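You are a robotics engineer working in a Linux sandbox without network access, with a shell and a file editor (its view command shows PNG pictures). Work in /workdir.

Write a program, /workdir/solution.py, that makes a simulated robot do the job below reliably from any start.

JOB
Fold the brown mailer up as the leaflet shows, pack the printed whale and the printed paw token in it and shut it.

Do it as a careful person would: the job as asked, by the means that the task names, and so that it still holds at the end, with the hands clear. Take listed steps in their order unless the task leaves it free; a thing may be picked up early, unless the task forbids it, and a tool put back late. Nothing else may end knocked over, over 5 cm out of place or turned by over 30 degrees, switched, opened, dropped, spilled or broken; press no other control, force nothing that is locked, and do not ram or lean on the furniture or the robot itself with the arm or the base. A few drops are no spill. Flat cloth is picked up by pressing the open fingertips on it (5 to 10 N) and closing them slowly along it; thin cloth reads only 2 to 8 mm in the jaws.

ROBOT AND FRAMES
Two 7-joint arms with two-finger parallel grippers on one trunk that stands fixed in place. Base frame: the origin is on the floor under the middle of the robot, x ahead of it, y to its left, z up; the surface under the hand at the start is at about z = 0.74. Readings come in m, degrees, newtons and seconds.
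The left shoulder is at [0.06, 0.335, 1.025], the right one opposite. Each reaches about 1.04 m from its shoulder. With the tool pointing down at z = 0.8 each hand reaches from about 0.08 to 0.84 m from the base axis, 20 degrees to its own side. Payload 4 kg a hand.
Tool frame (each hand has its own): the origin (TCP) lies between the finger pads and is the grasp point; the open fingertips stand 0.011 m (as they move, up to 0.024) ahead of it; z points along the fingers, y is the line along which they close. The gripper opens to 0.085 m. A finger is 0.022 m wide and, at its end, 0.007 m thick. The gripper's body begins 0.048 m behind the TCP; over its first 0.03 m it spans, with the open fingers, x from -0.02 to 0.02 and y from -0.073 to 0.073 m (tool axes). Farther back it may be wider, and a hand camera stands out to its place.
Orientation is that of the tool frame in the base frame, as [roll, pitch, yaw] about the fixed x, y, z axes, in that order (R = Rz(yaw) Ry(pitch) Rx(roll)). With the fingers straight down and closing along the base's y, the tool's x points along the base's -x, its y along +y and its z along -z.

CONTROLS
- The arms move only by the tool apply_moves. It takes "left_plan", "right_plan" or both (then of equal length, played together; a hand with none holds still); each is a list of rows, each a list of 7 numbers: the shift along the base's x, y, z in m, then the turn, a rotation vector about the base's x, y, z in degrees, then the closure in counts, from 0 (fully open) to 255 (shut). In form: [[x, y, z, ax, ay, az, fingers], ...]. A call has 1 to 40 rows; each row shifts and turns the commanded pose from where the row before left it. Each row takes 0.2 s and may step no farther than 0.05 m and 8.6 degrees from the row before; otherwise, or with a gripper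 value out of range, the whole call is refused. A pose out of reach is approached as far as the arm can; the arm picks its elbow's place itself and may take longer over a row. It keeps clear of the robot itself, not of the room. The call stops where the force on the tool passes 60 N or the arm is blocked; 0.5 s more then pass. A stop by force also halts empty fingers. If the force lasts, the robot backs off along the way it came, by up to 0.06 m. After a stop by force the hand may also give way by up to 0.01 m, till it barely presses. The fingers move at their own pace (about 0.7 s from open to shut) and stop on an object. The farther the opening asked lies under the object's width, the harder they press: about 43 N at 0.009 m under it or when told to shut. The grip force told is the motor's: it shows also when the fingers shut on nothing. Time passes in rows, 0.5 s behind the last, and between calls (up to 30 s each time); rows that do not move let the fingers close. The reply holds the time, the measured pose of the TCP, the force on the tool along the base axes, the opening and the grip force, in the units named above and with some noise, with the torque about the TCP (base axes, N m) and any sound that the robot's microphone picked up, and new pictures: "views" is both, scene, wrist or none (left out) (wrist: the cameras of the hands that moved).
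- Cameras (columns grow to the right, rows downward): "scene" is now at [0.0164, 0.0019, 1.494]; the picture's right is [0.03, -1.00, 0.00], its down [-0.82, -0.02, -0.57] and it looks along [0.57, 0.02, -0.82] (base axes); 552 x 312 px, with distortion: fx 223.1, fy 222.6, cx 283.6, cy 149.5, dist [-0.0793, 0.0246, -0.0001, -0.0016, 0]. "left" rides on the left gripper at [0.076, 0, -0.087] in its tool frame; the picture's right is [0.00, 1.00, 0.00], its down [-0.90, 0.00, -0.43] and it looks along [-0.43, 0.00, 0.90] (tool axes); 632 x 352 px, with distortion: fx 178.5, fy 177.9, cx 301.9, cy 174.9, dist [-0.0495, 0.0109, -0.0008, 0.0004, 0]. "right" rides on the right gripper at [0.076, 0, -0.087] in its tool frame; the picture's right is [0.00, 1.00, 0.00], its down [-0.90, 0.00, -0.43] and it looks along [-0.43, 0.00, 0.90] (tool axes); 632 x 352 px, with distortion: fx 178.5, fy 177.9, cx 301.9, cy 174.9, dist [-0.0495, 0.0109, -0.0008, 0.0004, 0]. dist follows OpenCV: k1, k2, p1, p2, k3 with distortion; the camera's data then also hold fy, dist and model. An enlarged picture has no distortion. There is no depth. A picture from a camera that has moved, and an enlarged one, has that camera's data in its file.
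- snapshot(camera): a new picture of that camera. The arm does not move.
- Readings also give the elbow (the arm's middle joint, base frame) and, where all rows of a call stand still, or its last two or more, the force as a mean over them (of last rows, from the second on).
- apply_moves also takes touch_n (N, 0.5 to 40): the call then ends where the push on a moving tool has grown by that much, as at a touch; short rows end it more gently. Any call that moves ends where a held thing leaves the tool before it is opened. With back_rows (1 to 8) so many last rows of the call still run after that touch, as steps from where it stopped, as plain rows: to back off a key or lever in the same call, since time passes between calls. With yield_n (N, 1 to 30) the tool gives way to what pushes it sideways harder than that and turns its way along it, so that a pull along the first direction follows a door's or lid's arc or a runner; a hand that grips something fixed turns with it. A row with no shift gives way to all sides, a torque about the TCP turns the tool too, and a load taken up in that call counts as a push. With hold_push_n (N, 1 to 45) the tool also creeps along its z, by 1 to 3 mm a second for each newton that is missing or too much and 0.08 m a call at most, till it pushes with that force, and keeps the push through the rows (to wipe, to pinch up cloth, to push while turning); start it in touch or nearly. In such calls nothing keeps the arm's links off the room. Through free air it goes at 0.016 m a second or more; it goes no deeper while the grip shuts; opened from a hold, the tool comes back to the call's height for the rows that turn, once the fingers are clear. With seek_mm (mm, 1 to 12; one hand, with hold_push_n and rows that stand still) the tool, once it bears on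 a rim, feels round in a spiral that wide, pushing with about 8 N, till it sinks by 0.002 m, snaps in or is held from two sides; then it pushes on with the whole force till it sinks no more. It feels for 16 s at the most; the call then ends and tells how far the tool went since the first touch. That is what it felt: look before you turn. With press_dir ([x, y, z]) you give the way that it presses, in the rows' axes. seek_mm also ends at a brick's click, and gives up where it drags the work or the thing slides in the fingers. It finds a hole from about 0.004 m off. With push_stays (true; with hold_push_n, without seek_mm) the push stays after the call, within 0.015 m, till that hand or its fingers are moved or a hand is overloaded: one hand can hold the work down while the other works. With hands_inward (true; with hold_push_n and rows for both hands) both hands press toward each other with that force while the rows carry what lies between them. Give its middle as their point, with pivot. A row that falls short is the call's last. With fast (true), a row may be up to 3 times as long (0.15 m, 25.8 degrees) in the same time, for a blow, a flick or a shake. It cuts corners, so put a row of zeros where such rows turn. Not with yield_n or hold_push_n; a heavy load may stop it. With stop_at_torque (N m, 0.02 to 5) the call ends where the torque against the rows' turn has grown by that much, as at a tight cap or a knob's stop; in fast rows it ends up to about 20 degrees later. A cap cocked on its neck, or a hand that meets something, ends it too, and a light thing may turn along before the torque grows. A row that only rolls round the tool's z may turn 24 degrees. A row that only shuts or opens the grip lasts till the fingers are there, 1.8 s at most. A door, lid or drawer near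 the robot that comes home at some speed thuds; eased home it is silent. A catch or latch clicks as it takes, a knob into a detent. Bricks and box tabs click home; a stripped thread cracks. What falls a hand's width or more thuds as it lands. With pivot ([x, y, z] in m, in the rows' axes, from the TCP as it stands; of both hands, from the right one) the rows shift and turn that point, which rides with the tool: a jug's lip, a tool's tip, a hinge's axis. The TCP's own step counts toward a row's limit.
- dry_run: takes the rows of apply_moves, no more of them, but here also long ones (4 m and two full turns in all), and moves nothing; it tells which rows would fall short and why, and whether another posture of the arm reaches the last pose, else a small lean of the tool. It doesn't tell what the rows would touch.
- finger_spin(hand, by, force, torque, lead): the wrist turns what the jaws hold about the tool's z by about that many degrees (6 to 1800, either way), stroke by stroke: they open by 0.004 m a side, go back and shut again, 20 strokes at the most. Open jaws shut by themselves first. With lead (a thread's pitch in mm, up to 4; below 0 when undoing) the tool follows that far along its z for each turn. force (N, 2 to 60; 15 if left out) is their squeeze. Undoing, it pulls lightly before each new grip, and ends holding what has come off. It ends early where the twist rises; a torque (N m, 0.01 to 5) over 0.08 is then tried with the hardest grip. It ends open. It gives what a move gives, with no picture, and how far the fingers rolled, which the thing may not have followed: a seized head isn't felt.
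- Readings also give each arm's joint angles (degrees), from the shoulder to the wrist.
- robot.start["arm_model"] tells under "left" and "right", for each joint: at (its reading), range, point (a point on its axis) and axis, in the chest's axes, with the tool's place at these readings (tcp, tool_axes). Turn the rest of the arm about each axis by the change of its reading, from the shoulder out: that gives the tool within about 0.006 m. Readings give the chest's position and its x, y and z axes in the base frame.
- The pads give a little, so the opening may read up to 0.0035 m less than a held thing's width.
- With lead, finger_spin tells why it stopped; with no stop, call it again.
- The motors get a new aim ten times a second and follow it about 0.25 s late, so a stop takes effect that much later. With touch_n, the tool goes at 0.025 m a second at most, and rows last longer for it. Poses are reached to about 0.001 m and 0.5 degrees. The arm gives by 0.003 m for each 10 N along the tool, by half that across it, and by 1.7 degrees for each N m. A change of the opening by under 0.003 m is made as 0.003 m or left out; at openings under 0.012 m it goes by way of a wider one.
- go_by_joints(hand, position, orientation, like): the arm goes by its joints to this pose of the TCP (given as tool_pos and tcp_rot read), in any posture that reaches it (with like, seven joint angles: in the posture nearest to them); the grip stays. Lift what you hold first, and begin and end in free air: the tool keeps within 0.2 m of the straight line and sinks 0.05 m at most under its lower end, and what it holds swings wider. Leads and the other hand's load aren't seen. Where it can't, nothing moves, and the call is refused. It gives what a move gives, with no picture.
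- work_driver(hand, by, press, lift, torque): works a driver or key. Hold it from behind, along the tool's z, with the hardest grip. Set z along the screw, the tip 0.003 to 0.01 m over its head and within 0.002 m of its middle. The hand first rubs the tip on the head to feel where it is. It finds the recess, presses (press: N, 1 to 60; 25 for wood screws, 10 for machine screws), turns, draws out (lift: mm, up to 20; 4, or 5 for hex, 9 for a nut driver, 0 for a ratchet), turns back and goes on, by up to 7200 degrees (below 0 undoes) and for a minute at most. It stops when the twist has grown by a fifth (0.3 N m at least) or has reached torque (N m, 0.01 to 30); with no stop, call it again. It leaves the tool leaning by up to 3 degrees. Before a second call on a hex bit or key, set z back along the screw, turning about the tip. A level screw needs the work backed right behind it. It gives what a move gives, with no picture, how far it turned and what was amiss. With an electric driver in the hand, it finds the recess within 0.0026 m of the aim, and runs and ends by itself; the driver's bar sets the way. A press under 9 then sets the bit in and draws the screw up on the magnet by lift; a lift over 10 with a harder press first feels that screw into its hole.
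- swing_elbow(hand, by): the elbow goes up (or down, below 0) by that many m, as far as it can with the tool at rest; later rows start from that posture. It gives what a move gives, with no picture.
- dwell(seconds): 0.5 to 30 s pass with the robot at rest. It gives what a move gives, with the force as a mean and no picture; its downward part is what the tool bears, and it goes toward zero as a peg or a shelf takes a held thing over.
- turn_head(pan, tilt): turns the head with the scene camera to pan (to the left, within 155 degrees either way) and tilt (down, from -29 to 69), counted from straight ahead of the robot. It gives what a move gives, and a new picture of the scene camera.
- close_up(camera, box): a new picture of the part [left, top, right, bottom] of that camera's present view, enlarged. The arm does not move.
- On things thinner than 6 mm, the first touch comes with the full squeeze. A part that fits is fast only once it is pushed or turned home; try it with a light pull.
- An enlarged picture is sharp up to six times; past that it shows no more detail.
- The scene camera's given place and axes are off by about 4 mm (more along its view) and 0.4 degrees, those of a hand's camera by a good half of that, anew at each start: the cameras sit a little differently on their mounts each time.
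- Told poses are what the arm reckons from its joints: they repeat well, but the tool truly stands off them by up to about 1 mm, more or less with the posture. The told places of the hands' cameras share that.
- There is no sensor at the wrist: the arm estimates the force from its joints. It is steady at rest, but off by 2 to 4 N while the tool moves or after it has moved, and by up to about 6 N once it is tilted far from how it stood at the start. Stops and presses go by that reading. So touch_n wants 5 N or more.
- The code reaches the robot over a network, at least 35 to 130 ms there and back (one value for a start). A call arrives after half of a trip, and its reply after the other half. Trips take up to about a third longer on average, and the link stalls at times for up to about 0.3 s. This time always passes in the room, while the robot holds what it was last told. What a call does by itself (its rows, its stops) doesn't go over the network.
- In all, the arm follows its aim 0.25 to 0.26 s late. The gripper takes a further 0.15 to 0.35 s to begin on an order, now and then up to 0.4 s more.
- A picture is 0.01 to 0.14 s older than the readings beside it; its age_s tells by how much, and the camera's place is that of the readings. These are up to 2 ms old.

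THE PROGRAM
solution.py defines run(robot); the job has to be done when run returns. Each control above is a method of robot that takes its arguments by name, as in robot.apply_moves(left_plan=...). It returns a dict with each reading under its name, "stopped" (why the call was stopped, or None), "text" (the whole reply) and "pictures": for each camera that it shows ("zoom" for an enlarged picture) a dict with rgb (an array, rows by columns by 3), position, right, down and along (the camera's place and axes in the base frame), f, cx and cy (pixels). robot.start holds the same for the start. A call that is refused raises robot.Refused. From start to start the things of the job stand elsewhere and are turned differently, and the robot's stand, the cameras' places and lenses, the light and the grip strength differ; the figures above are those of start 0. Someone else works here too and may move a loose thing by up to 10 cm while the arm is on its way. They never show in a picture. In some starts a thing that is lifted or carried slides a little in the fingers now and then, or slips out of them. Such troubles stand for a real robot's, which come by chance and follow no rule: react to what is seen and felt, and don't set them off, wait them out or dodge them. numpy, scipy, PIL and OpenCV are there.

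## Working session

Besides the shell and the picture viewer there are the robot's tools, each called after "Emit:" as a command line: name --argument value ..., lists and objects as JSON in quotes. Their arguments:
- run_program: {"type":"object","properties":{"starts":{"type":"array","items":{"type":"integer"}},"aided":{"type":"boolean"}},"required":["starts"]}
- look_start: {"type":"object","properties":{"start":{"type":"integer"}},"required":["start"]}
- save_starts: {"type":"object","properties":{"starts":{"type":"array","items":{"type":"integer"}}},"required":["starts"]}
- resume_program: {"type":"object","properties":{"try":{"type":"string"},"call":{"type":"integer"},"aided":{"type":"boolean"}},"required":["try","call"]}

Start 0 reads:
t: 0.0
left_tool_pos: [0.4356, 0.1466, 1.0696]
left_tcp_rot: [-180.0, 0.0, -180.0]
left_force: [0.0, 0.0, 0.0]
left_moment: [0.0, 0.0, 0.0]
left_grip_width: 0.0853
left_grip_force: 0.0
left_joint angles: [0.8, 18.2, -35.0, 83.8, 10.5, 81.3, 143.9]
left_elbow: [0.1881, 0.335, 1.4259]
right_tool_pos: [0.4913, -0.2317, 1.0651]
right_tcp_rot: [180.0, 0.0, -180.0]
right_force: [0.0, 0.0, 0.0]
right_moment: [0.0, 0.0, 0.0]
right_grip_width: 0.0853
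right_grip_force: 0.1
right_joint angles: [-26.4, 32.1, -67.9, 79.4, 29.5, 87.7, 140.7]
right_elbow: [0.2519, -0.4359, 1.384]
chest position: [0.0001, 0.0, 1.0248]
chest axes: [[1.0, 0.0004, 0.0], [-0.0004, 1.0, 0.0], [0.0, 0.0, 1.0]]
head pan, tilt: [1.6, 55.3]
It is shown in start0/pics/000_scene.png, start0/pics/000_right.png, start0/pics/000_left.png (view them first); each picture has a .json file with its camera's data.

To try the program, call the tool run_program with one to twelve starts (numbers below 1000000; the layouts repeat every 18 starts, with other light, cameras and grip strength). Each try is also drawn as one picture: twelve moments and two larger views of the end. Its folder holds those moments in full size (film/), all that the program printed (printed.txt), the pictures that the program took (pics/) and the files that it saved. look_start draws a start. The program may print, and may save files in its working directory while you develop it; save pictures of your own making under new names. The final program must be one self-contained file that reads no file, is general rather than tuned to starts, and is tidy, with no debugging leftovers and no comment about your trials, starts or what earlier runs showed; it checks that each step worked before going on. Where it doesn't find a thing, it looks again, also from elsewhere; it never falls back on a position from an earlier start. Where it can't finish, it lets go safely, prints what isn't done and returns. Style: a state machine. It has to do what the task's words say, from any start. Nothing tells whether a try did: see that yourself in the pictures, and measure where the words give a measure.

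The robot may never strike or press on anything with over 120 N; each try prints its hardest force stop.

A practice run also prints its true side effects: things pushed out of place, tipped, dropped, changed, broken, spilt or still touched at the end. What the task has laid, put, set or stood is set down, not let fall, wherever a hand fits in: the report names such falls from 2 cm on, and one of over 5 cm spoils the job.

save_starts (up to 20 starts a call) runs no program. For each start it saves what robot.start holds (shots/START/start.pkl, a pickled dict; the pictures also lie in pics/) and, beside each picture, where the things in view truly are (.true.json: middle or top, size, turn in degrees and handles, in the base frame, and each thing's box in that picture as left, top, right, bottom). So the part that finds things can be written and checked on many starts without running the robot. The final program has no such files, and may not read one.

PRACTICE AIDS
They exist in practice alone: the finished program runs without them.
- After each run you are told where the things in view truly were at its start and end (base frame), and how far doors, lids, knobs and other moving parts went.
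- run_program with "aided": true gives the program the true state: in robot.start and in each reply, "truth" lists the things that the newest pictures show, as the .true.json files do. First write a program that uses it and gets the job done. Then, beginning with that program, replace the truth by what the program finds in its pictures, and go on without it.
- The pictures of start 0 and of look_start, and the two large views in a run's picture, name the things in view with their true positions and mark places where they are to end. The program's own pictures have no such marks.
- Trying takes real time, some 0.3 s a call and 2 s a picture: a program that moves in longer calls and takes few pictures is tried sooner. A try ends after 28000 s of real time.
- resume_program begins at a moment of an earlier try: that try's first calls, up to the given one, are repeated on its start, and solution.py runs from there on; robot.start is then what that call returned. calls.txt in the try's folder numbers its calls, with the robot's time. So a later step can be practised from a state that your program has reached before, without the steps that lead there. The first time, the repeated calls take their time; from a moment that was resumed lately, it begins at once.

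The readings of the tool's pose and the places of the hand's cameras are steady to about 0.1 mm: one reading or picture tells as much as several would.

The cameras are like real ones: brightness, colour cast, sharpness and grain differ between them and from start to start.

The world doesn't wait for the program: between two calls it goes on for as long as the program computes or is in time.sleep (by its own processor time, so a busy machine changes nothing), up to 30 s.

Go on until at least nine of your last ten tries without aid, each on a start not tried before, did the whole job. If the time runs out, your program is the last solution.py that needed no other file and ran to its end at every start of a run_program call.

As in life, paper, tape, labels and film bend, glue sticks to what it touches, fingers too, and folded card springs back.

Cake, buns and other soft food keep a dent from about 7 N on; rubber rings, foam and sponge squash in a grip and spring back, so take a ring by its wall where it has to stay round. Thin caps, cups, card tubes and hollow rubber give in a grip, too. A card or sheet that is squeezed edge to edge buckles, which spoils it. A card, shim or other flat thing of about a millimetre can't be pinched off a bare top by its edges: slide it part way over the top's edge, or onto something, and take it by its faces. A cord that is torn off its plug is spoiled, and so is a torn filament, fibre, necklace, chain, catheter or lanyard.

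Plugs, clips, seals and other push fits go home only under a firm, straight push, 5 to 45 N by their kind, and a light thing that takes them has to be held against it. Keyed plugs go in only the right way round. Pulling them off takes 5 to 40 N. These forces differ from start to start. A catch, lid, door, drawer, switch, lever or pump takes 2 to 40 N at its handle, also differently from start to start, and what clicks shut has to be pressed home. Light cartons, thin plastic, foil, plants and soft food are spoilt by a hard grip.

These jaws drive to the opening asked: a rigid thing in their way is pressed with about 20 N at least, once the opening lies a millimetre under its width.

```bash
cd /workdir; ls -laR . | head -50; cat start0/pics/*.json; nproc; free -g; python3 -c "import cv2, numpy, scipy; print(cv2.__version__, numpy.__version__, scipy.__version__)"
```

```text
.:
total 16
drwxr-xr-x  4 agent agent 4096 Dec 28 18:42 .
drwxr-xr-x 22 root  root  4096 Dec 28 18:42 ..
drwxr-xr-x  2 agent agent 4096 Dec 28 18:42 pics
drwxr-xr-x  3 agent agent 4096 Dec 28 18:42 start0

./pics:
total 8
drwxr-xr-x 2 agent agent 4096 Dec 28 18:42 .
drwxr-xr-x 4 agent agent 4096 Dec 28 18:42 ..

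./start0:
total 12
drwxr-xr-x 3 agent agent 4096 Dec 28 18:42 .
drwxr-xr-x 4 agent agent 4096 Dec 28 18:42 ..
drwxr-xr-x 2 agent agent 4096 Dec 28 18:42 pics

./start0/pics:
total 960
drwxr-xr-x 2 agent agent   4096 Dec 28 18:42 .
drwxr-xr-x 3 agent agent   4096 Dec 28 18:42 ..
-rw-r--r-- 1 agent agent    273 Jan  1  1970 000_left.json
-rw-r--r-- 1 agent agent 346496 Jan  1  1970 000_left.png
-rw-r--r-- 1 agent agent    273 Jan  1  1970 000_right.json
-rw-r--r-- 1 agent agent 335177 Jan  1  1970 000_right.png
-rw-r--r-- 1 agent agent    274 Jan  1  1970 000_scene.json
-rw-r--r-- 1 agent agent 274516 Jan  1  1970 000_scene.png
{"position": [0.3602, 0.1462, 1.157], "right": [0.0006, 1.0, 0.0005], "down": [0.9028, -0.0007, 0.4301], "along": [0.4301, 0.0002, -0.9028], "f": 178.5, "cx": 301.9, "cy": 174.9, "fy": 177.9, "dist": [-0.0495, 0.0109, -0.0008, 0.0004, 0], "model": "radial", "age_s": 0.029}{"position": [0.415, -0.232, 1.1517], "right": [0.0004, 1.0, 0.0005], "down": [0.9029, -0.0006, 0.4298], "along": [0.4298, 0.0002, -0.9029], "f": 178.5, "cx": 301.9, "cy": 174.9, "fy": 177.9, "dist": [-0.0495, 0.0109, -0.0008, 0.0004, 0], "model": "radial", "age_s": 0.018}{"position": [0.0164, 0.0019, 1.494], "right": [0.0275, -0.9996, 0.0], "down": [-0.822, -0.0226, -0.569], "along": [0.5688, 0.0157, -0.8223], "f": 223.1, "cx": 283.6, "cy": 149.5, "fy": 222.6, "dist": [-0.0793, 0.0246, -0.0001, -0.0016, 0], "model": "radial", "age_s": 0.03}2
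               total        used        free      shared  buff/cache   available
Mem:               3           0           3           0           0           3
Swap:              0           0           0
4.12.0 2.3.5 1.16.1
```

View /workdir/start0/pics/000_scene.png

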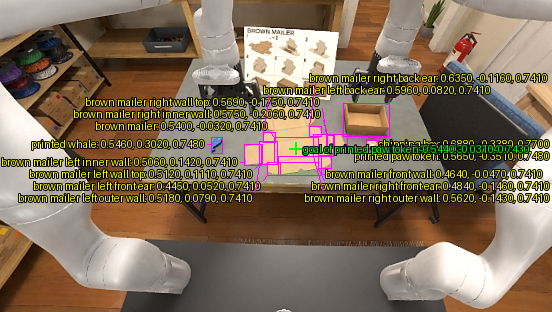

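View /workdir/start0/pics/000_right.png

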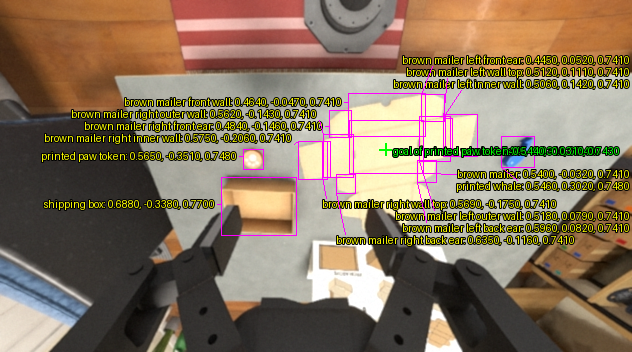

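View /workdir/start0/pics/000_left.png

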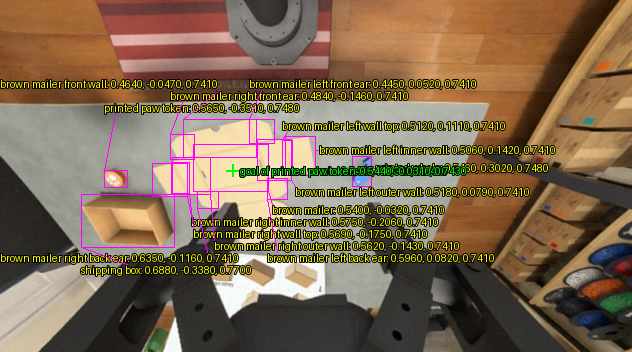

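Emit:
save_starts --starts '[0,1,2,3,4,5,6,7,8,9,10,11,12,13,14,15,16,17]'

```text
shots/0: start.pkl, pics/000_scene.true.json, pics/000_right.true.json, pics/000_left.true.json
shots/1: start.pkl, pics/000_scene.true.json, pics/000_right.true.json, pics/000_left.true.json
shots/2: start.pkl, pics/000_scene.true.json, pics/000_right.true.json, pics/000_left.true.json
shots/3: start.pkl, pics/000_scene.true.json, pics/000_right.true.json, pics/000_left.true.json
shots/4: start.pkl, pics/000_scene.true.json, pics/000_right.true.json, pics/000_left.true.json
shots/5: start.pkl, pics/000_scene.true.json, pics/000_right.true.json, pics/000_left.true.json
shots/6: start.pkl, pics/000_scene.true.json, pics/000_right.true.json, pics/000_left.true.json
shots/7: start.pkl, pics/000_scene.true.json, pics/000_right.true.json, pics/000_left.true.json
shots/8: start.pkl, pics/000_scene.true.json, pics/000_right.true.json, pics/000_left.true.json
shots/9: start.pkl, pics/000_scene.true.json, pics/000_right.true.json, pics/000_left.true.json
shots/10: start.pkl, pics/000_scene.true.json, pics/000_right.true.json, pics/000_left.true.json
shots/11: start.pkl, pics/000_scene.true.json, pics/000_right.true.json, pics/000_left.true.json
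shots/12: start.pkl, pics/000_scene.true.json, pics/000_right.true.json, pics/000_left.true.json
shots/13: start.pkl, pics/000_scene.true.json, pics/000_right.true.json, pics/000_left.true.json
shots/14: start.pkl, pics/000_scene.true.json, pics/000_right.true.json, pics/000_left.true.json
shots/15: start.pkl, pics/000_scene.true.json, pics/000_right.true.json, pics/000_left.true.json
shots/16: start.pkl, pics/000_scene.true.json, pics/000_right.true.json, pics/000_left.true.json
shots/17: start.pkl, pics/000_scene.true.json, pics/000_right.true.json, pics/000_left.true.json
```

```bash
cd /workdir; ls shots/0 shots/0/pics; python3 -c "
import json
for c in ['scene','left']:
    d=json.load(open(f'shots/0/pics/000_{c}.true.json'))
    print(type(d))
    for t in (d if isinstance(d,list) else d.items()): print(t)
import pickle
s=pickle.load(open('shots/0/start.pkl','rb'))
for k,v in s.items():
    if k!='pictures': print(k, v)
print(s['pictures']['scene'].keys())
"
```

```text
shots/0:
pics
start.pkl

shots/0/pics:
000_left.json
000_left.png
000_left.true.json
000_right.json
000_right.png
000_right.true.json
000_scene.json
000_scene.png
000_scene.true.json
<class 'dict'>
('time_s', 0.0)
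('things', [{'name': 'brown mailer', 'centre': [0.54, -0.032, 0.741], 'size': [0.166, 0.098, 0.003], 'yaw': -79.0, 'tilt': 0, 'foot_top_z': [0.74, 0.743], 'box': [274, 137, 318, 162]}, {'name': 'printed whale', 'centre': [0.546, 0.302, 0.748], 'size': [0.078, 0.035, 0.016], 'yaw': 154.0, 'tilt': 0, 'foot_top_z': [0.74, 0.756], 'box': [211, 137, 222, 153]}, {'name': 'brown mailer inside', 'top': [0.544, -0.031, 0.743], 'size': [0.122, 0.071], 'yaw': -79.0}, {'name': 'printed paw token', 'centre': [0.565, -0.351, 0.748], 'size': [0.046, 0.046, 0.016], 'yaw': -108.0, 'tilt': 0, 'foot_top_z': [0.74, 0.756], 'box': [366, 140, 378, 150]}, {'name': 'brown mailer left inner wall', 'centre': [0.506, 0.142, 0.741], 'handles': [[0.502, 0.163, 0.741]], 'moves': 'turns', 'axis': [0.98, 0.19, 0.0], 'pivot': [0.512, 0.114, 0.741], 'now': -0.0, 'shut_open': [90.0, 0.0], 'box': [244, 144, 261, 165]}, {'name': 'brown mailer right front ear', 'centre': [0.484, -0.146, 0.741], 'handles': [[0.491, -0.161, 0.741]], 'moves': 'turns', 'axis': [-0.98, -0.19, 0.0], 'pivot': [0.478, -0.126, 0.741], 'now': -0.0, 'shut_open': [90.0, 0.0], 'box': [318, 155, 331, 168]}, {'name': 'brown mailer right inner wall', 'centre': [0.575, -0.206, 0.741], 'handles': [[0.579, -0.227, 0.741]], 'moves': 'turns', 'axis': [-0.98, -0.19, 0.0], 'pivot': [0.569, -0.178, 0.741], 'now': -0.0, 'shut_open': [90.0, 0.0], 'box': [327, 134, 347, 153]}, {'name': 'brown mailer right wall top', 'centre': [0.569, -0.175, 0.741], 'moves': 'turns', 'axis': [-0.98, -0.19, 0.0], 'pivot': [0.568, -0.172, 0.741], 'now': -0.0, 'shut_open': [90.0, 0.0], 'box': [326, 135, 334, 153]}, {'name': 'brown mailer left wall top', 'centre': [0.512, 0.111, 0.741], 'moves': 'turns', 'axis': [0.98, 0.19, 0.0], 'pivot': [0.513, 0.108, 0.741], 'now': -0.0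, 'shut_open': [90.0, 0.0], 'box': [259, 144, 262, 163]}, {'name': 'brown mailer left front ear', 'centre': [0.445, 0.052, 0.741], 'handles': [[0.446, 0.069, 0.741]], 'moves': 'turns', 'axis': [0.98, 0.19, 0.0], 'pivot': [0.447, 0.031, 0.741], 'now': -0.0, 'shut_open': [90.0, 0.0], 'box': [267, 162, 280, 175]}, {'name': 'brown mailer right outer wall', 'centre': [0.562, -0.143, 0.741], 'moves': 'turns', 'axis': [-0.98, -0.19, 0.0], 'pivot': [0.556, -0.114, 0.741], 'now': -0.0, 'shut_open': [90.0, 0.0], 'box': [313, 134, 333, 156]}, {'name': 'brown mailer left outer wall', 'centre': [0.518, 0.079, 0.741], 'moves': 'turns', 'axis': [0.98, 0.19, 0.0], 'pivot': [0.524, 0.05, 0.741], 'now': -0.0, 'shut_open': [90.0, 0.0], 'box': [259, 141, 277, 164]}, {'name': 'brown mailer left back ear', 'centre': [0.596, 0.082, 0.741], 'handles': [[0.59, 0.097, 0.741]], 'moves': 'turns', 'axis': [0.98, 0.19, 0.0], 'pivot': [0.603, 0.062, 0.741], 'now': 0.0, 'shut_open': [90.0, 0.0], 'box': [263, 132, 275, 142]}, {'name': 'brown mailer right back ear', 'centre': [0.635, -0.116, 0.741], 'handles': [[0.635, -0.132, 0.741]], 'moves': 'turns', 'axis': [-0.98, -0.19, 0.0], 'pivot': [0.634, -0.095, 0.741], 'now': 0.0, 'shut_open': [90.0, 0.0], 'box': [309, 126, 321, 136]}, {'name': 'brown mailer front wall', 'centre': [0.464, -0.047, 0.741], 'moves': 'turns', 'axis': [-0.19, 0.98, 0.0], 'pivot': [0.492, -0.041, 0.741], 'now': 0.0, 'shut_open': [90.0, 0.0], 'box': [278, 156, 321, 175]}, {'name': 'shipping box', 'centre': [0.688, -0.338, 0.77], 'size': [0.17, 0.13, 0.06], 'yaw': 87.0, 'tilt': 0, 'foot_top_z': [0.74, 0.8], 'box': [343, 103, 389, 136]}])
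<class 'dict'>
('time_s', 0.0)
('things', [{'name': 'brown mailer', 'centre': [0.54, -0.032, 0.741], 'size': [0.166, 0.098, 0.003], 'yaw': -79.0, 'tilt': 0, 'foot_top_z': [0.74, 0.743], 'box': [193, 144, 268, 191]}, {'name': 'printed whale', 'centre': [0.546, 0.302, 0.748], 'size': [0.078, 0.035, 0.016], 'yaw': 154.0, 'tilt': 0, 'foot_top_z': [0.74, 0.756], 'box': [352, 156, 371, 186]}, {'name': 'brown mailer inside', 'top': [0.544, -0.031, 0.743], 'size': [0.122, 0.071], 'yaw': -79.0}, {'name': 'printed paw token', 'centre': [0.565, -0.351, 0.748], 'size': [0.046, 0.046, 0.016], 'yaw': -108.0, 'tilt': 0, 'foot_top_z': [0.74, 0.756], 'box': [104, 170, 127, 187]}, {'name': 'brown mailer left inner wall', 'centre': [0.506, 0.142, 0.741], 'handles': [[0.502, 0.163, 0.741]], 'moves': 'turns', 'axis': [0.98, 0.19, 0.0], 'pivot': [0.512, 0.114, 0.741], 'now': -0.0, 'shut_open': [90.0, 0.0], 'box': [285, 136, 315, 175]}, {'name': 'brown mailer right front ear', 'centre': [0.484, -0.146, 0.741], 'handles': [[0.491, -0.161, 0.741]], 'moves': 'turns', 'axis': [-0.98, -0.19, 0.0], 'pivot': [0.478, -0.126, 0.741], 'now': -0.0, 'shut_open': [90.0, 0.0], 'box': [170, 134, 194, 159]}, {'name': 'brown mailer right inner wall', 'centre': [0.575, -0.206, 0.741], 'handles': [[0.579, -0.227, 0.741]], 'moves': 'turns', 'axis': [-0.98, -0.19, 0.0], 'pivot': [0.569, -0.178, 0.741], 'now': -0.0, 'shut_open': [90.0, 0.0], 'box': [152, 163, 187, 196]}, {'name': 'brown mailer right wall top', 'centre': [0.569, -0.175, 0.741], 'moves': 'turns', 'axis': [-0.98, -0.19, 0.0], 'pivot': [0.568, -0.172, 0.741], 'now': -0.0, 'shut_open': [90.0, 0.0], 'box': [171, 162, 189, 193]}, {'name': 'brown mailer left wall top', 'centre': [0.512, 0.111, 0.741], 'moves': 'turns', 'axis': [0.98, 0.19, 0.0], 'pivot': [0.513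, 0.108, 0.741], 'now': -0.0, 'shut_open': [90.0, 0.0], 'box': [282, 140, 292, 175]}, {'name': 'brown mailer left front ear', 'centre': [0.445, 0.052, 0.741], 'handles': [[0.446, 0.069, 0.741]], 'moves': 'turns', 'axis': [0.98, 0.19, 0.0], 'pivot': [0.447, 0.031, 0.741], 'now': -0.0, 'shut_open': [90.0, 0.0], 'box': [249, 119, 274, 143]}, {'name': 'brown mailer right outer wall', 'centre': [0.562, -0.143, 0.741], 'moves': 'turns', 'axis': [-0.98, -0.19, 0.0], 'pivot': [0.556, -0.114, 0.741], 'now': -0.0, 'shut_open': [90.0, 0.0], 'box': [172, 157, 210, 194]}, {'name': 'brown mailer left outer wall', 'centre': [0.518, 0.079, 0.741], 'moves': 'turns', 'axis': [0.98, 0.19, 0.0], 'pivot': [0.524, 0.05, 0.741], 'now': -0.0, 'shut_open': [90.0, 0.0], 'box': [257, 139, 291, 180]}, {'name': 'brown mailer left back ear', 'centre': [0.596, 0.082, 0.741], 'handles': [[0.59, 0.097, 0.741]], 'moves': 'turns', 'axis': [0.98, 0.19, 0.0], 'pivot': [0.603, 0.062, 0.741], 'now': 0.0, 'shut_open': [90.0, 0.0], 'box': [267, 178, 287, 199]}, {'name': 'brown mailer right back ear', 'centre': [0.635, -0.116, 0.741], 'handles': [[0.635, -0.132, 0.741]], 'moves': 'turns', 'axis': [-0.98, -0.19, 0.0], 'pivot': [0.634, -0.095, 0.741], 'now': 0.0, 'shut_open': [90.0, 0.0], 'box': [197, 191, 218, 208]}, {'name': 'brown mailer front wall', 'centre': [0.464, -0.047, 0.741], 'moves': 'turns', 'axis': [-0.19, 0.98, 0.0], 'pivot': [0.492, -0.041, 0.741], 'now': 0.0, 'shut_open': [90.0, 0.0], 'box': [183, 119, 256, 157]}, {'name': 'shipping box', 'centre': [0.688, -0.338, 0.77], 'size': [0.17, 0.13, 0.06], 'yaw': 87.0, 'tilt': 0, 'foot_top_z': [0.74, 0.8], 'box': [81, 194, 174, 247]}])
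stopped None
text t: 0.0
left_tool_pos: [0.4356, 0.1466, 1.0696]
left_tcp_rot: [-180.0, 0.0, -180.0]
left_force: [0.0, 0.0, 0.0]
left_moment: [0.0, 0.0, 0.0]
left_grip_width: 0.0853
left_grip_force: 0.0
left_joint angles: [0.8, 18.2, -35.0, 83.8, 10.5, 81.3, 143.9]
left_elbow: [0.1881, 0.335, 1.4259]
right_tool_pos: [0.4913, -0.2317, 1.0651]
right_tcp_rot: [180.0, 0.0, -180.0]
right_force: [0.0, 0.0, 0.0]
right_moment: [0.0, 0.0, 0.0]
right_grip_width: 0.0853
right_grip_force: 0.1
right_joint angles: [-26.4, 32.1, -67.9, 79.4, 29.5, 87.7, 140.7]
right_elbow: [0.2519, -0.4359, 1.384]
chest position: [0.0001, 0.0, 1.0248]
chest axes: [[1.0, 0.0004, 0.0], [-0.0004, 1.0, 0.0], [0.0, 0.0, 1.0]]
head pan, tilt: [1.6, 55.3]
t 0.0
left_tool_pos [0.4356, 0.1466, 1.0696]
left_tcp_rot [-180.0, 0.0, -180.0]
left_force [0.0, 0.0, 0.0]
left_moment [0.0, 0.0, 0.0]
left_grip_width 0.0853
left_grip_force 0.0
left_joint angles [0.8, 18.2, -35.0, 83.8, 10.5, 81.3, 143.9]
left_elbow [0.1881, 0.335, 1.4259]
right_tool_pos [0.4913, -0.2317, 1.0651]
right_tcp_rot [180.0, 0.0, -180.0]
right_force [0.0, 0.0, 0.0]
right_moment [0.0, 0.0, 0.0]
right_grip_width 0.0853
right_grip_force 0.1
right_joint angles [-26.4, 32.1, -67.9, 79.4, 29.5, 87.7, 140.7]
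right_elbow [0.2519, -0.4359, 1.384]
chest position [0.0001, 0.0, 1.0248]
chest axes [[1.0, 0.0004, 0.0], [-0.0004, 1.0, 0.0], [0.0, 0.0, 1.0]]
head pan, tilt [1.6, 55.3]
arm_model {'left': {'at': [0.82, 18.2, -35.03, 83.8, 10.49, 81.25, 143.93], 'range': [[-175.0, 175.0], [-126.0, 126.0], [-175.0, 175.0], [2.0, 145.0], [-175.0, 175.0], [-117.0, 117.0], [-175.0, 175.0]], 'point': [[0.06, 0.33, -0.1284], [0.0601, 0.3354, 0.0], [0.1259, 0.3408, 0.1999], [0.188, 0.3347, 0.4008], [0.351, 0.2082, 0.3704], [0.4355, 0.1464, 0.3543], [0.4355, 0.1463, 0.1868]], 'axis': [[0.0, 0.0, -1.0], [0.0144, 0.9999, 0.0], [0.3123, -0.0045, 0.95], [0.5569, 0.811, -0.1793], [0.7988, -0.5821, -0.1517], [0.589, 0.8081, 0.0007], [0.0008, 0.0004, -1.0]], 'slides': [False, False, False, False, False, False, False], 'tcp': [0.4356, 0.1464, 0.0448], 'tool_axes': [[-1.0, 0.0002, -0.0008], [0.0002, 1.0, 0.0004], [0.0008, 0.0004, -1.0]]}, 'right': {'at': [-26.41, 32.12, -67.9, 79.38, 29.52, 87.65, 140.71], 'range': [[-175.0, 175.0], [-126.0, 126.0], [-175.0, 175.0], [2.0, 145.0], [-175.0, 175.0], [-117.0, 117.0], [-175.0, 175.0]], 'point': [[0.06, -0.33, -0.1284], [0.0576, -0.3348, 0.0], [0.155, -0.3903, 0.1782], [0.2517, -0.4357, 0.3595], [0.4095, -0.2994, 0.3542], [0.4913, -0.2322, 0.3499], [0.4912, -0.232, 0.1825]], 'axis': [[0.0, 0.0, 1.0], [0.4448, 0.8956, 0.0], [-0.4762, 0.2365, -0.8469], [-0.5355, 0.686, 0.4926], [-0.7733, -0.6327, 0.0405], [-0.6332, 0.774, 0.0003], [-0.0002, -0.0006, 1.0]], 'slides': [False, False, False, False, False, False, False], 'tcp': [0.4912, -0.2319, 0.0404], 'tool_axes': [[-1.0, 0.0, -0.0002], [0.0, 1.0, 0.0006], [0.0002, 0.0006, -1.0]]}}
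dict_keys(['position', 'right', 'down', 'along', 'f', 'cx', 'cy', 'fy', 'dist', 'model', 'age_s', 'rgb'])
```

```bash
cd /workdir; mkdir -p tmp; python3 -c "
import cv2, numpy as np
ims=[cv2.imread(f'shots/{i}/pics/000_scene.png') for i in range(18)]
print([i.shape for i in ims])
for k in range(2):
    g=np.vstack([np.hstack(ims[k*9+r*3:k*9+r*3+3]) for r in range(3)])
    cv2.imwrite(f'tmp/scenes{k}.png',g)
"
```

```text
[(312, 552, 3), (312, 552, 3), (312, 552, 3), (312, 552, 3), (312, 552, 3), (312, 552, 3), (312, 552, 3), (312, 552, 3), (312, 552, 3), (312, 552, 3), (312, 552, 3), (312, 552, 3), (312, 552, 3), (312, 552, 3), (312, 552, 3), (312, 552, 3), (312, 552, 3), (312, 552, 3)]
```

View /workdir/tmp/scenes0.png

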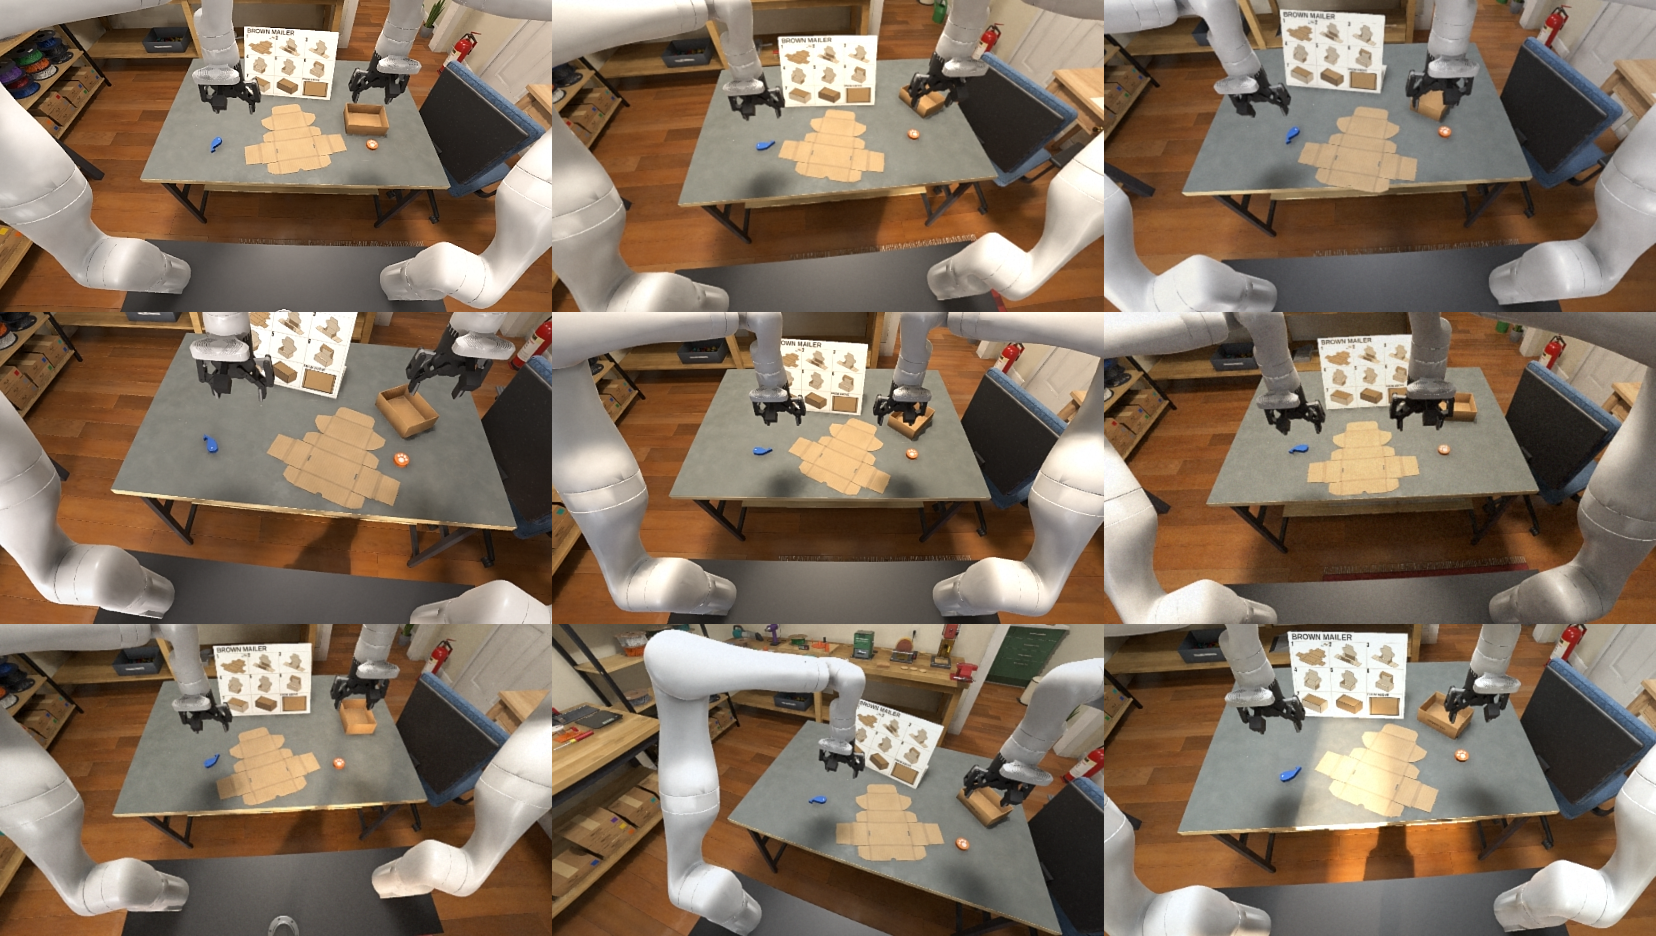

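View /workdir/tmp/scenes1.png

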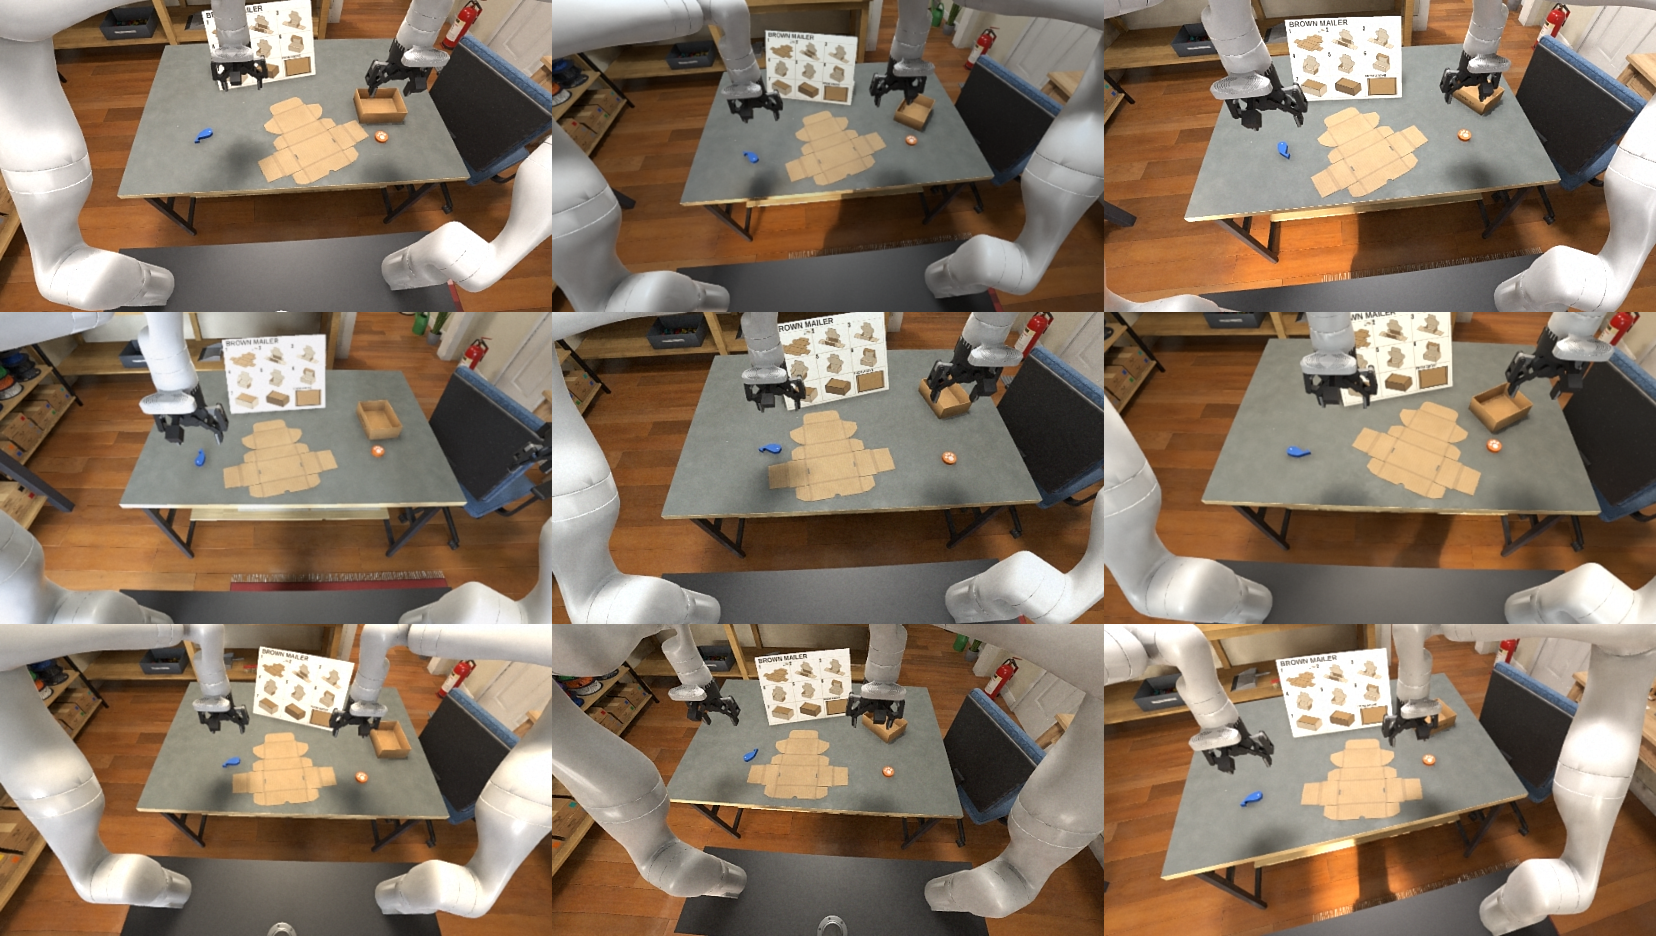

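```bash
cd /workdir; python3 -c "
import json,pickle
for i in range(18):
    T={}
    for c in ['scene','left','right']:
        for t in json.load(open(f'shots/{i}/pics/000_{c}.true.json'))['things']: T[t['name']]=t
    s=pickle.load(open(f'shots/{i}/start.pkl','rb'))
    print(i, s['left_tool_pos'], s['right_tool_pos'], s['chest position'], s['head pan, tilt'])
    for n,t in T.items():
        if 'moves' in t: continue
        print('    ',n,t.get('centre',t.get('top')),t['size'],t['yaw'])
    print('    ',len([1 for t in T.values() if 'moves' in t]))
"
```

```text
0 [0.4356, 0.1466, 1.0696] [0.4913, -0.2317, 1.0651] [0.0001, 0.0, 1.0248] [1.6, 55.3]
     brown mailer [0.54, -0.032, 0.741] [0.166, 0.098, 0.003] -79.0
     printed whale [0.546, 0.302, 0.748] [0.078, 0.035, 0.016] 154.0
     brown mailer inside [0.544, -0.031, 0.743] [0.122, 0.071] -79.0
     printed paw token [0.565, -0.351, 0.748] [0.046, 0.046, 0.016] -108.0
     shipping box [0.688, -0.338, 0.77] [0.17, 0.13, 0.06] 87.0
     11
1 [0.5195, 0.1604, 1.0074] [0.4481, -0.3078, 1.0799] [0.0001, -0.0001, 1.0247] [-5.7, 53.7]
     brown mailer [0.539, -0.043, 0.741] [0.166, 0.098, 0.003] -105.0
     printed whale [0.609, 0.22, 0.748] [0.078, 0.035, 0.016] -83.0
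     brown mailer inside [0.543, -0.044, 0.743] [0.122, 0.071] -105.0
     printed paw token [0.609, -0.398, 0.748] [0.046, 0.046, 0.016] -61.0
     12
2 [0.5017, 0.3012, 0.9798] [0.4371, -0.1425, 1.0553] [0.0, 0.0001, 1.0246] [-2.8, 55.9]
     brown mailer [0.478, 0.076, 0.741] [0.166, 0.098, 0.003] -103.0
     printed whale [0.598, 0.326, 0.748] [0.078, 0.035, 0.016] 148.0
     brown mailer inside [0.481, 0.075, 0.743] [0.122, 0.071] -103.0
     printed paw token [0.585, -0.251, 0.748] [0.046, 0.046, 0.016] -79.0
     12
3 [0.4353, 0.1479, 1.069] [0.4769, -0.2595, 1.0817] [0.0001, 0.0001, 1.0249] [5.9, 57.7]
     brown mailer [0.478, -0.091, 0.741] [0.166, 0.098, 0.003] -110.0
     printed whale [0.526, 0.302, 0.748] [0.078, 0.035, 0.016] 29.0
     brown mailer inside [0.481, -0.093, 0.743] [0.122, 0.071] -110.0
     printed paw token [0.525, -0.309, 0.748] [0.046, 0.046, 0.016] -117.0
     12
4 [0.5192, 0.161, 0.9861] [0.5119, -0.1817, 0.9952] [0.0001, -0.0001, 1.0248] [0.5, 55.2]
     brown mailer [0.532, -0.009, 0.741] [0.166, 0.098, 0.003] -118.0
     printed whale [0.585, 0.298, 0.748] [0.078, 0.035, 0.016] -93.0
     brown mailer inside [0.535, -0.011, 0.743] [0.122, 0.071] -118.0
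     printed paw token [0.574, -0.309, 0.748] [0.046, 0.046, 0.016] -113.0
     12
5 [0.5013, 0.2101, 1.0139] [0.4478, -0.1057, 1.0684] [0.0001, 0.0002, 1.0249] [-2.5, 52.7]
     brown mailer [0.555, 0.061, 0.741] [0.166, 0.098, 0.003] -88.0
     printed whale [0.66, 0.322, 0.748] [0.078, 0.035, 0.016] 96.0
     brown mailer inside [0.559, 0.061, 0.743] [0.122, 0.071] -88.0
     printed paw token [0.63, -0.258, 0.748] [0.046, 0.046, 0.016] -68.0
     12
6 [0.5052, 0.1999, 0.9823] [0.494, -0.2288, 1.066] [-0.0, 0.0002, 1.0248] [-2.4, 58.1]
     brown mailer [0.475, 0.031, 0.741] [0.166, 0.098, 0.003] -73.0
     printed whale [0.549, 0.263, 0.748] [0.078, 0.035, 0.016] -52.0
     brown mailer inside [0.479, 0.032, 0.743] [0.122, 0.071] -73.0
     printed paw token [0.511, -0.257, 0.748] [0.046, 0.046, 0.016] -104.0
     12
7 [0.5118, 0.1826, 0.9955] [0.4909, -0.2337, 1.056] [0.0001, -0.0, 1.0249] [20.3, 45.5]
     brown mailer [0.491, -0.026, 0.741] [0.166, 0.098, 0.003] -71.0
     printed whale [0.543, 0.299, 0.748] [0.078, 0.035, 0.016] 109.0
     brown mailer inside [0.494, -0.025, 0.743] [0.122, 0.071] -71.0
     printed paw token [0.533, -0.3, 0.748] [0.046, 0.046, 0.016] -55.0
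     12
8 [0.4884, 0.2381, 1.0023] [0.4851, -0.2446, 1.0133] [0.0001, -0.0001, 1.0247] [-3.1, 56.7]
     brown mailer [0.484, 0.007, 0.741] [0.166, 0.098, 0.003] -116.0
     printed whale [0.518, 0.287, 0.748] [0.078, 0.035, 0.016] -65.0
     brown mailer inside [0.487, 0.005, 0.743] [0.122, 0.071] -116.0
     printed paw token [0.56, -0.301, 0.748] [0.046, 0.046, 0.016] -72.0
     12
9 [0.538, 0.078, 0.9946] [0.4496, -0.3046, 1.0409] [-0.0, -0.0001, 1.0248] [-3.3, 57.9]
     brown mailer [0.476, -0.149, 0.741] [0.166, 0.098, 0.003] -66.0
     printed whale [0.551, 0.257, 0.748] [0.078, 0.035, 0.016] 123.0
     brown mailer inside [0.479, -0.147, 0.743] [0.122, 0.071] -66.0
     printed paw token [0.509, -0.398, 0.748] [0.046, 0.046, 0.016] -86.0
     12
10 [0.5171, 0.1662, 1.0025] [0.4949, -0.2249, 1.0534] [-0.0, -0.0001, 1.0248] [-5.3, 53.9]
     brown mailer [0.539, -0.069, 0.741] [0.166, 0.098, 0.003] -72.0
     printed whale [0.562, 0.279, 0.748] [0.078, 0.035, 0.016] 42.0
     brown mailer inside [0.543, -0.068, 0.743] [0.122, 0.071] -72.0
     printed paw token [0.58, -0.389, 0.748] [0.046, 0.046, 0.016] -109.0
     12
11 [0.4228, 0.1815, 1.073] [0.5217, -0.2744, 1.0038] [-0.0001, 0.0, 1.0247] [-6.6, 54.1]
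     brown mailer [0.536, -0.016, 0.741] [0.166, 0.098, 0.003] -64.0
     printed whale [0.597, 0.285, 0.748] [0.078, 0.035, 0.016] -165.0
     brown mailer inside [0.539, -0.014, 0.743] [0.122, 0.071] -64.0
     printed paw token [0.594, -0.352, 0.748] [0.046, 0.046, 0.016] -69.0
     12
12 [0.4153, 0.1973, 1.0778] [0.4031, -0.6536, 0.9734] [0.0001, 0.0001, 1.0249] [0.2, 52.2]
     brown mailer [0.58, 0.017, 0.741] [0.166, 0.098, 0.003] -78.0
     printed whale [0.628, 0.318, 0.748] [0.078, 0.035, 0.016] -8.0
     brown mailer inside [0.584, 0.018, 0.743] [0.122, 0.071] -78.0
     printed paw token [0.656, -0.359, 0.748] [0.046, 0.046, 0.016] -95.0
     7
13 [0.5286, 0.124, 0.9818] [0.4575, -0.2939, 1.0678] [0.0, 0.0001, 1.0249] [-2.9, 56.8]
     brown mailer [0.482, -0.008, 0.741] [0.166, 0.098, 0.003] -82.0
     printed whale [0.564, 0.201, 0.748] [0.078, 0.035, 0.016] 81.0
     brown mailer inside [0.486, -0.008, 0.743] [0.122, 0.071] -82.0
     printed paw token [0.498, -0.409, 0.748] [0.046, 0.046, 0.016] -71.0
     12
14 [0.4466, 0.1092, 1.045] [0.4555, -0.2964, 1.0826] [0.0, 0.0, 1.0248] [1.7, 57.8]
     brown mailer [0.497, -0.072, 0.741] [0.166, 0.098, 0.003] -114.0
     printed whale [0.507, 0.301, 0.748] [0.078, 0.035, 0.016] -104.0
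     brown mailer inside [0.501, -0.073, 0.743] [0.122, 0.071] -114.0
     printed paw token [0.554, -0.334, 0.748] [0.046, 0.046, 0.016] -74.0
     12
15 [0.5086, 0.1916, 0.9856] [0.5056, -0.1992, 0.9853] [0.0, 0.0001, 1.0247] [1.9, 56.7]
     brown mailer [0.477, 0.006, 0.741] [0.166, 0.098, 0.003] -83.0
     printed whale [0.551, 0.233, 0.748] [0.078, 0.035, 0.016] 109.0
     brown mailer inside [0.481, 0.007, 0.743] [0.122, 0.071] -83.0
     printed paw token [0.493, -0.307, 0.748] [0.046, 0.046, 0.016] -80.0
     12
16 [0.4927, 0.3913, 1.0172] [0.4536, -0.0771, 1.0714] [0.0002, -0.0, 1.025] [3.5, 57.4]
     brown mailer [0.476, 0.178, 0.741] [0.166, 0.098, 0.003] -88.0
     printed whale [0.563, 0.398, 0.748] [0.078, 0.035, 0.016] -44.0
     brown mailer inside [0.48, 0.178, 0.743] [0.122, 0.071] -88.0
     printed paw token [0.512, -0.196, 0.748] [0.046, 0.046, 0.016] -78.0
     12
17 [0.5009, 0.2112, 1.005] [0.5032, -0.2059, 0.9894] [-0.0001, 0.0, 1.0249] [-14.0, 52.2]
     brown mailer [0.535, -0.062, 0.741] [0.166, 0.098, 0.003] -101.0
     printed whale [0.593, 0.315, 0.748] [0.078, 0.035, 0.016] 105.0
     brown mailer inside [0.539, -0.062, 0.743] [0.122, 0.071] -101.0
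     printed paw token [0.608, -0.333, 0.748] [0.046, 0.046, 0.016] -95.0
     12
```

```bash
cd /workdir; cat > solution.py <<'EOF'
import numpy as np
def run(robot):
    print([a for a in dir(robot) if not a.startswith('_')])
    print(robot.start.get('truth'))
    r = robot.apply_moves(left_plan=[[0,0.04,0,0,0,0,0]]*4, right_plan=[[0,-0.02,0,0,0,0,0]]*4, views='scene')
    print(r['text']); print(r.keys())
    for box in ([240,20,345,105],[243,32,290,62],[270,35,317,65],[295,35,342,65],[243,52,290,82],[270,52,317,82],[295,52,342,82],[243,72,290,102],[270,72,317,102],[295,72,342,102],[235,98,355,182]):
        r = robot.close_up(camera='scene', box=box)
        p = r['pictures']['zoom']; print({k:(v.shape if k=='rgb' else v) for k,v in p.items()})
    print(r['text'])
EOF
```

```text
(no output)
```

Emit:
run_program --starts '[0]' --aided true

```text
start 0: the program ran to its end; ended at 2 s after 12 calls; force stops 0; side effects: none; picture: runs/002_start0/film.png
truly, at the start (base frame, m): brown mailer middle [0.54, -0.032, 0.741], turned -79.0 degrees; printed whale middle [0.546, 0.302, 0.748], turned 154.0 degrees; brown mailer inside top [0.544, -0.031, 0.743], turned -79.0 degrees; printed paw token middle [0.565, -0.351, 0.748], turned -108.0 degrees; brown mailer left inner wall middle [0.506, 0.142, 0.741], turned to -0.0 degrees (shut 90.0, open 0.0); brown mailer right front ear middle [0.484, -0.146, 0.741], turned to -0.0 degrees (shut 90.0, open 0.0); brown mailer right inner wall middle [0.575, -0.206, 0.741], turned to -0.0 degrees (shut 90.0, open 0.0); brown mailer right wall top middle [0.569, -0.175, 0.741], turned to -0.0 degrees (shut 90.0, open 0.0); brown mailer left wall top middle [0.512, 0.111, 0.741], turned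 to -0.0 degrees (shut 90.0, open 0.0); brown mailer left front ear middle [0.445, 0.052, 0.741], turned to -0.0 degrees (shut 90.0, open 0.0); brown mailer right outer wall middle [0.562, -0.143, 0.741], turned to -0.0 degrees (shut 90.0, open 0.0); brown mailer left outer wall middle [0.518, 0.079, 0.741], turned to -0.0 degrees (shut 90.0, open 0.0); brown mailer left back ear middle [0.596, 0.082, 0.741], turned to 0.0 degrees (shut 90.0, open 0.0); brown mailer right back ear middle [0.635, -0.116, 0.741], turned to 0.0 degrees (shut 90.0, open 0.0); brown mailer front wall middle [0.464, -0.047, 0.741], turned to 0.0 degrees (shut 90.0, open 0.0); shipping box middle [0.688, -0.338, 0.77], turned 87.0 degrees
truly, at the end (base frame, m): brown mailer middle [0.54, -0.032, 0.741], turned -79.0 degrees; printed whale middle [0.546, 0.302, 0.748], turned 154.0 degrees; brown mailer inside top [0.544, -0.031, 0.743], turned -79.0 degrees; printed paw token middle [0.565, -0.351, 0.748], turned -108.0 degrees; brown mailer right inner wall middle [0.575, -0.206, 0.741], turned to -0.0 degrees (shut 90.0, open 0.0); brown mailer right wall top middle [0.569, -0.175, 0.741], turned to -0.0 degrees (shut 90.0, open 0.0); brown mailer right front ear middle [0.484, -0.146, 0.741], turned to -0.0 degrees (shut 90.0, open 0.0); shipping box middle [0.688, -0.338, 0.77], turned 87.0 degrees; brown mailer right outer wall middle [0.562, -0.143, 0.741], turned to -0.0 degrees (shut 90.0, open 0.0); brown mailer left inner wall middle [0.506, 0.142, 0.741], turned to -0.0 degrees (shut 90.0, open 0.0); brown mailer left wall top middle [0.512, 0.111, 0.741], turned to -0.0 degrees (shut 90.0, open 0.0); brown mailer right back ear middle [0.635, -0.116, 0.741], turned to 0.0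 degrees (shut 90.0, open 0.0); brown mailer left outer wall middle [0.518, 0.079, 0.741], turned to -0.0 degrees (shut 90.0, open 0.0); brown mailer left front ear middle [0.445, 0.052, 0.741], turned to -0.0 degrees (shut 90.0, open 0.0); brown mailer front wall middle [0.464, -0.047, 0.741], turned to 0.0 degrees (shut 90.0, open 0.0); brown mailer left back ear middle [0.596, 0.082, 0.741], turned to 0.0 degrees (shut 90.0, open 0.0)
truly, parts that move: brown mailer left inner wall turns from 90 (shut) to 0 (open) degrees: -0 at the start, -0 to -0 on the way, -0 at the end; brown mailer right front ear turns from 90 (shut) to 0 (open) degrees: -0 at the start, -0 to -0 on the way, -0 at the end; brown mailer right inner wall turns from 90 (shut) to 0 (open) degrees: -0 at the start, -0 to -0 on the way, -0 at the end; brown mailer right wall top turns from 90 (shut) to 0 (open) degrees: -0 at the start, -0 to -0 on the way, -0 at the end; brown mailer left wall top turns from 90 (shut) to 0 (open) degrees: -0 at the start, -0 to -0 on the way, -0 at the end; brown mailer left front ear turns from 90 (shut) to 0 (open) degrees: -0 at the start, -0 to -0 on the way, -0 at the end; brown mailer right outer wall turns from 90 (shut) to 0 (open) degrees: -0 at the start, -0 to -0 on the way, -0 at the end; brown mailer left outer wall turns from 90 (shut) to 0 (open) degrees: -0 at the start, -0 to -0 on the way, -0 at the end
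0223, -0.569 ]), 'along': array([ 0.5688,  0.0154, -0.8223]), 'f': 2216.7, 'cx': 448.7, 'cy': 1196.5, 'age_s': 0.023, 'rgb': (315, 552, 3)}
{'position': array([0.0164, 0.0019, 1.494 ]), 'right': array([ 0.0271, -0.9996,  0.    ]), 'down': array([-0.822 , -0.0223, -0.569 ]), 'along': array([ 0.5688,  0.0154, -0.8223]), 'f': 2216.7, 'cx': 174.3, 'cy': 1165.3, 'age_s': 0.013, 'rgb': (315, 552, 3)}
{'position': array([0.0164, 0.0019, 1.494 ]), 'right': array([ 0.0271, -0.9996,  0.    ]), 'down': array([-0.822 , -0.0223, -0.569 ]), 'along': array([ 0.5688,  0.0154, -0.8223]), 'f': 2185.8, 'cx': -75.0, 'cy': 1153.4, 'age_s': 0.013, 'rgb': (315, 552, 3)}
{'position': array([0.0164, 0.0019, 1.494 ]), 'right': array([ 0.0271, -0.9996,  0.    ]), 'down': array([-0.822 , -0.0223, -0.569 ]), 'along': array([ 0.5688,  0.0154, -0.8223]), 'f': 2248.6, 'cx': 450.3, 'cy': 1001.3, 'age_s': 0.036, 'rgb': (315, 552, 3)}
{'position': array([0.0164, 0.0019, 1.494 ]), 'right': array([ 0.0271, -0.9996,  0.    ]), 'down': array([-0.822 , -0.0223, -0.569 ]), 'along': array([ 0.5688,  0.0154, -0.8223]), 'f': 2248.6, 'cx': 173.3, 'cy': 1001.3, 'age_s': 0.026, 'rgb': (315, 552, 3)}
{'position': array([0.0164, 0.0019, 1.494 ]), 'right': array([ 0.0271, -0.9996,  0.    ]), 'down': array([-0.822 , -0.0223, -0.569 ]), 'along': array([ 0.5688,  0.0154, -0.8223]), 'f': 2223.0, 'cx': -78.8, 'cy': 993.5, 'age_s': 0.016, 'rgb': (315, 552, 3)}
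{'position': array([0.0164, 0.0019, 1.494 ]), 'right': array([ 0.0271, -0.9996,  0.    ]), 'down': array([-0.822 , -0.0223, -0.569 ]), 'along': array([ 0.5688,  0.0154, -0.8223]), 'f': 2281.3, 'cx': 451.9, 'cy': 803.1, 'age_s': 0.04, 'rgb': (315, 552, 3)}
{'position': array([0.0164, 0.0019, 1.494 ]), 'right': array([ 0.0271, -0.9996,  0.    ]), 'down': array([-0.822 , -0.0223, -0.569 ]), 'along': array([ 0.5688,  0.0154, -0.8223]), 'f': 2281.3, 'cx': 173.2, 'cy': 803.1, 'age_s': 0.03, 'rgb': (315, 552, 3)}
{'position': array([0.0164, 0.0019, 1.494 ]), 'right': array([ 0.0271, -0.9996,  0.    ]), 'down': array([-0.822 , -0.0223, -0.569 ]), 'along': array([ 0.5688,  0.0154, -0.8223]), 'f': 2255.0, 'cx': -82.1, 'cy': 797.5, 'age_s': 0.016, 'rgb': (315, 552, 3)}
{'position': array([0.0164, 0.0019, 1.494 ]), 'right': array([ 0.0271, -0.9996,  0.    ]), 'down': array([-0.822 , -0.0223, -0.569 ]), 'along': array([ 0.5688,  0.0154, -0.8223]), 'f': 823.7, 'cx': 232.5, 'cy': 192.9, 'age_s': 0.029, 'rgb': (315, 552, 3)}
3.69 times; it has an f, cx and cy of its own
```

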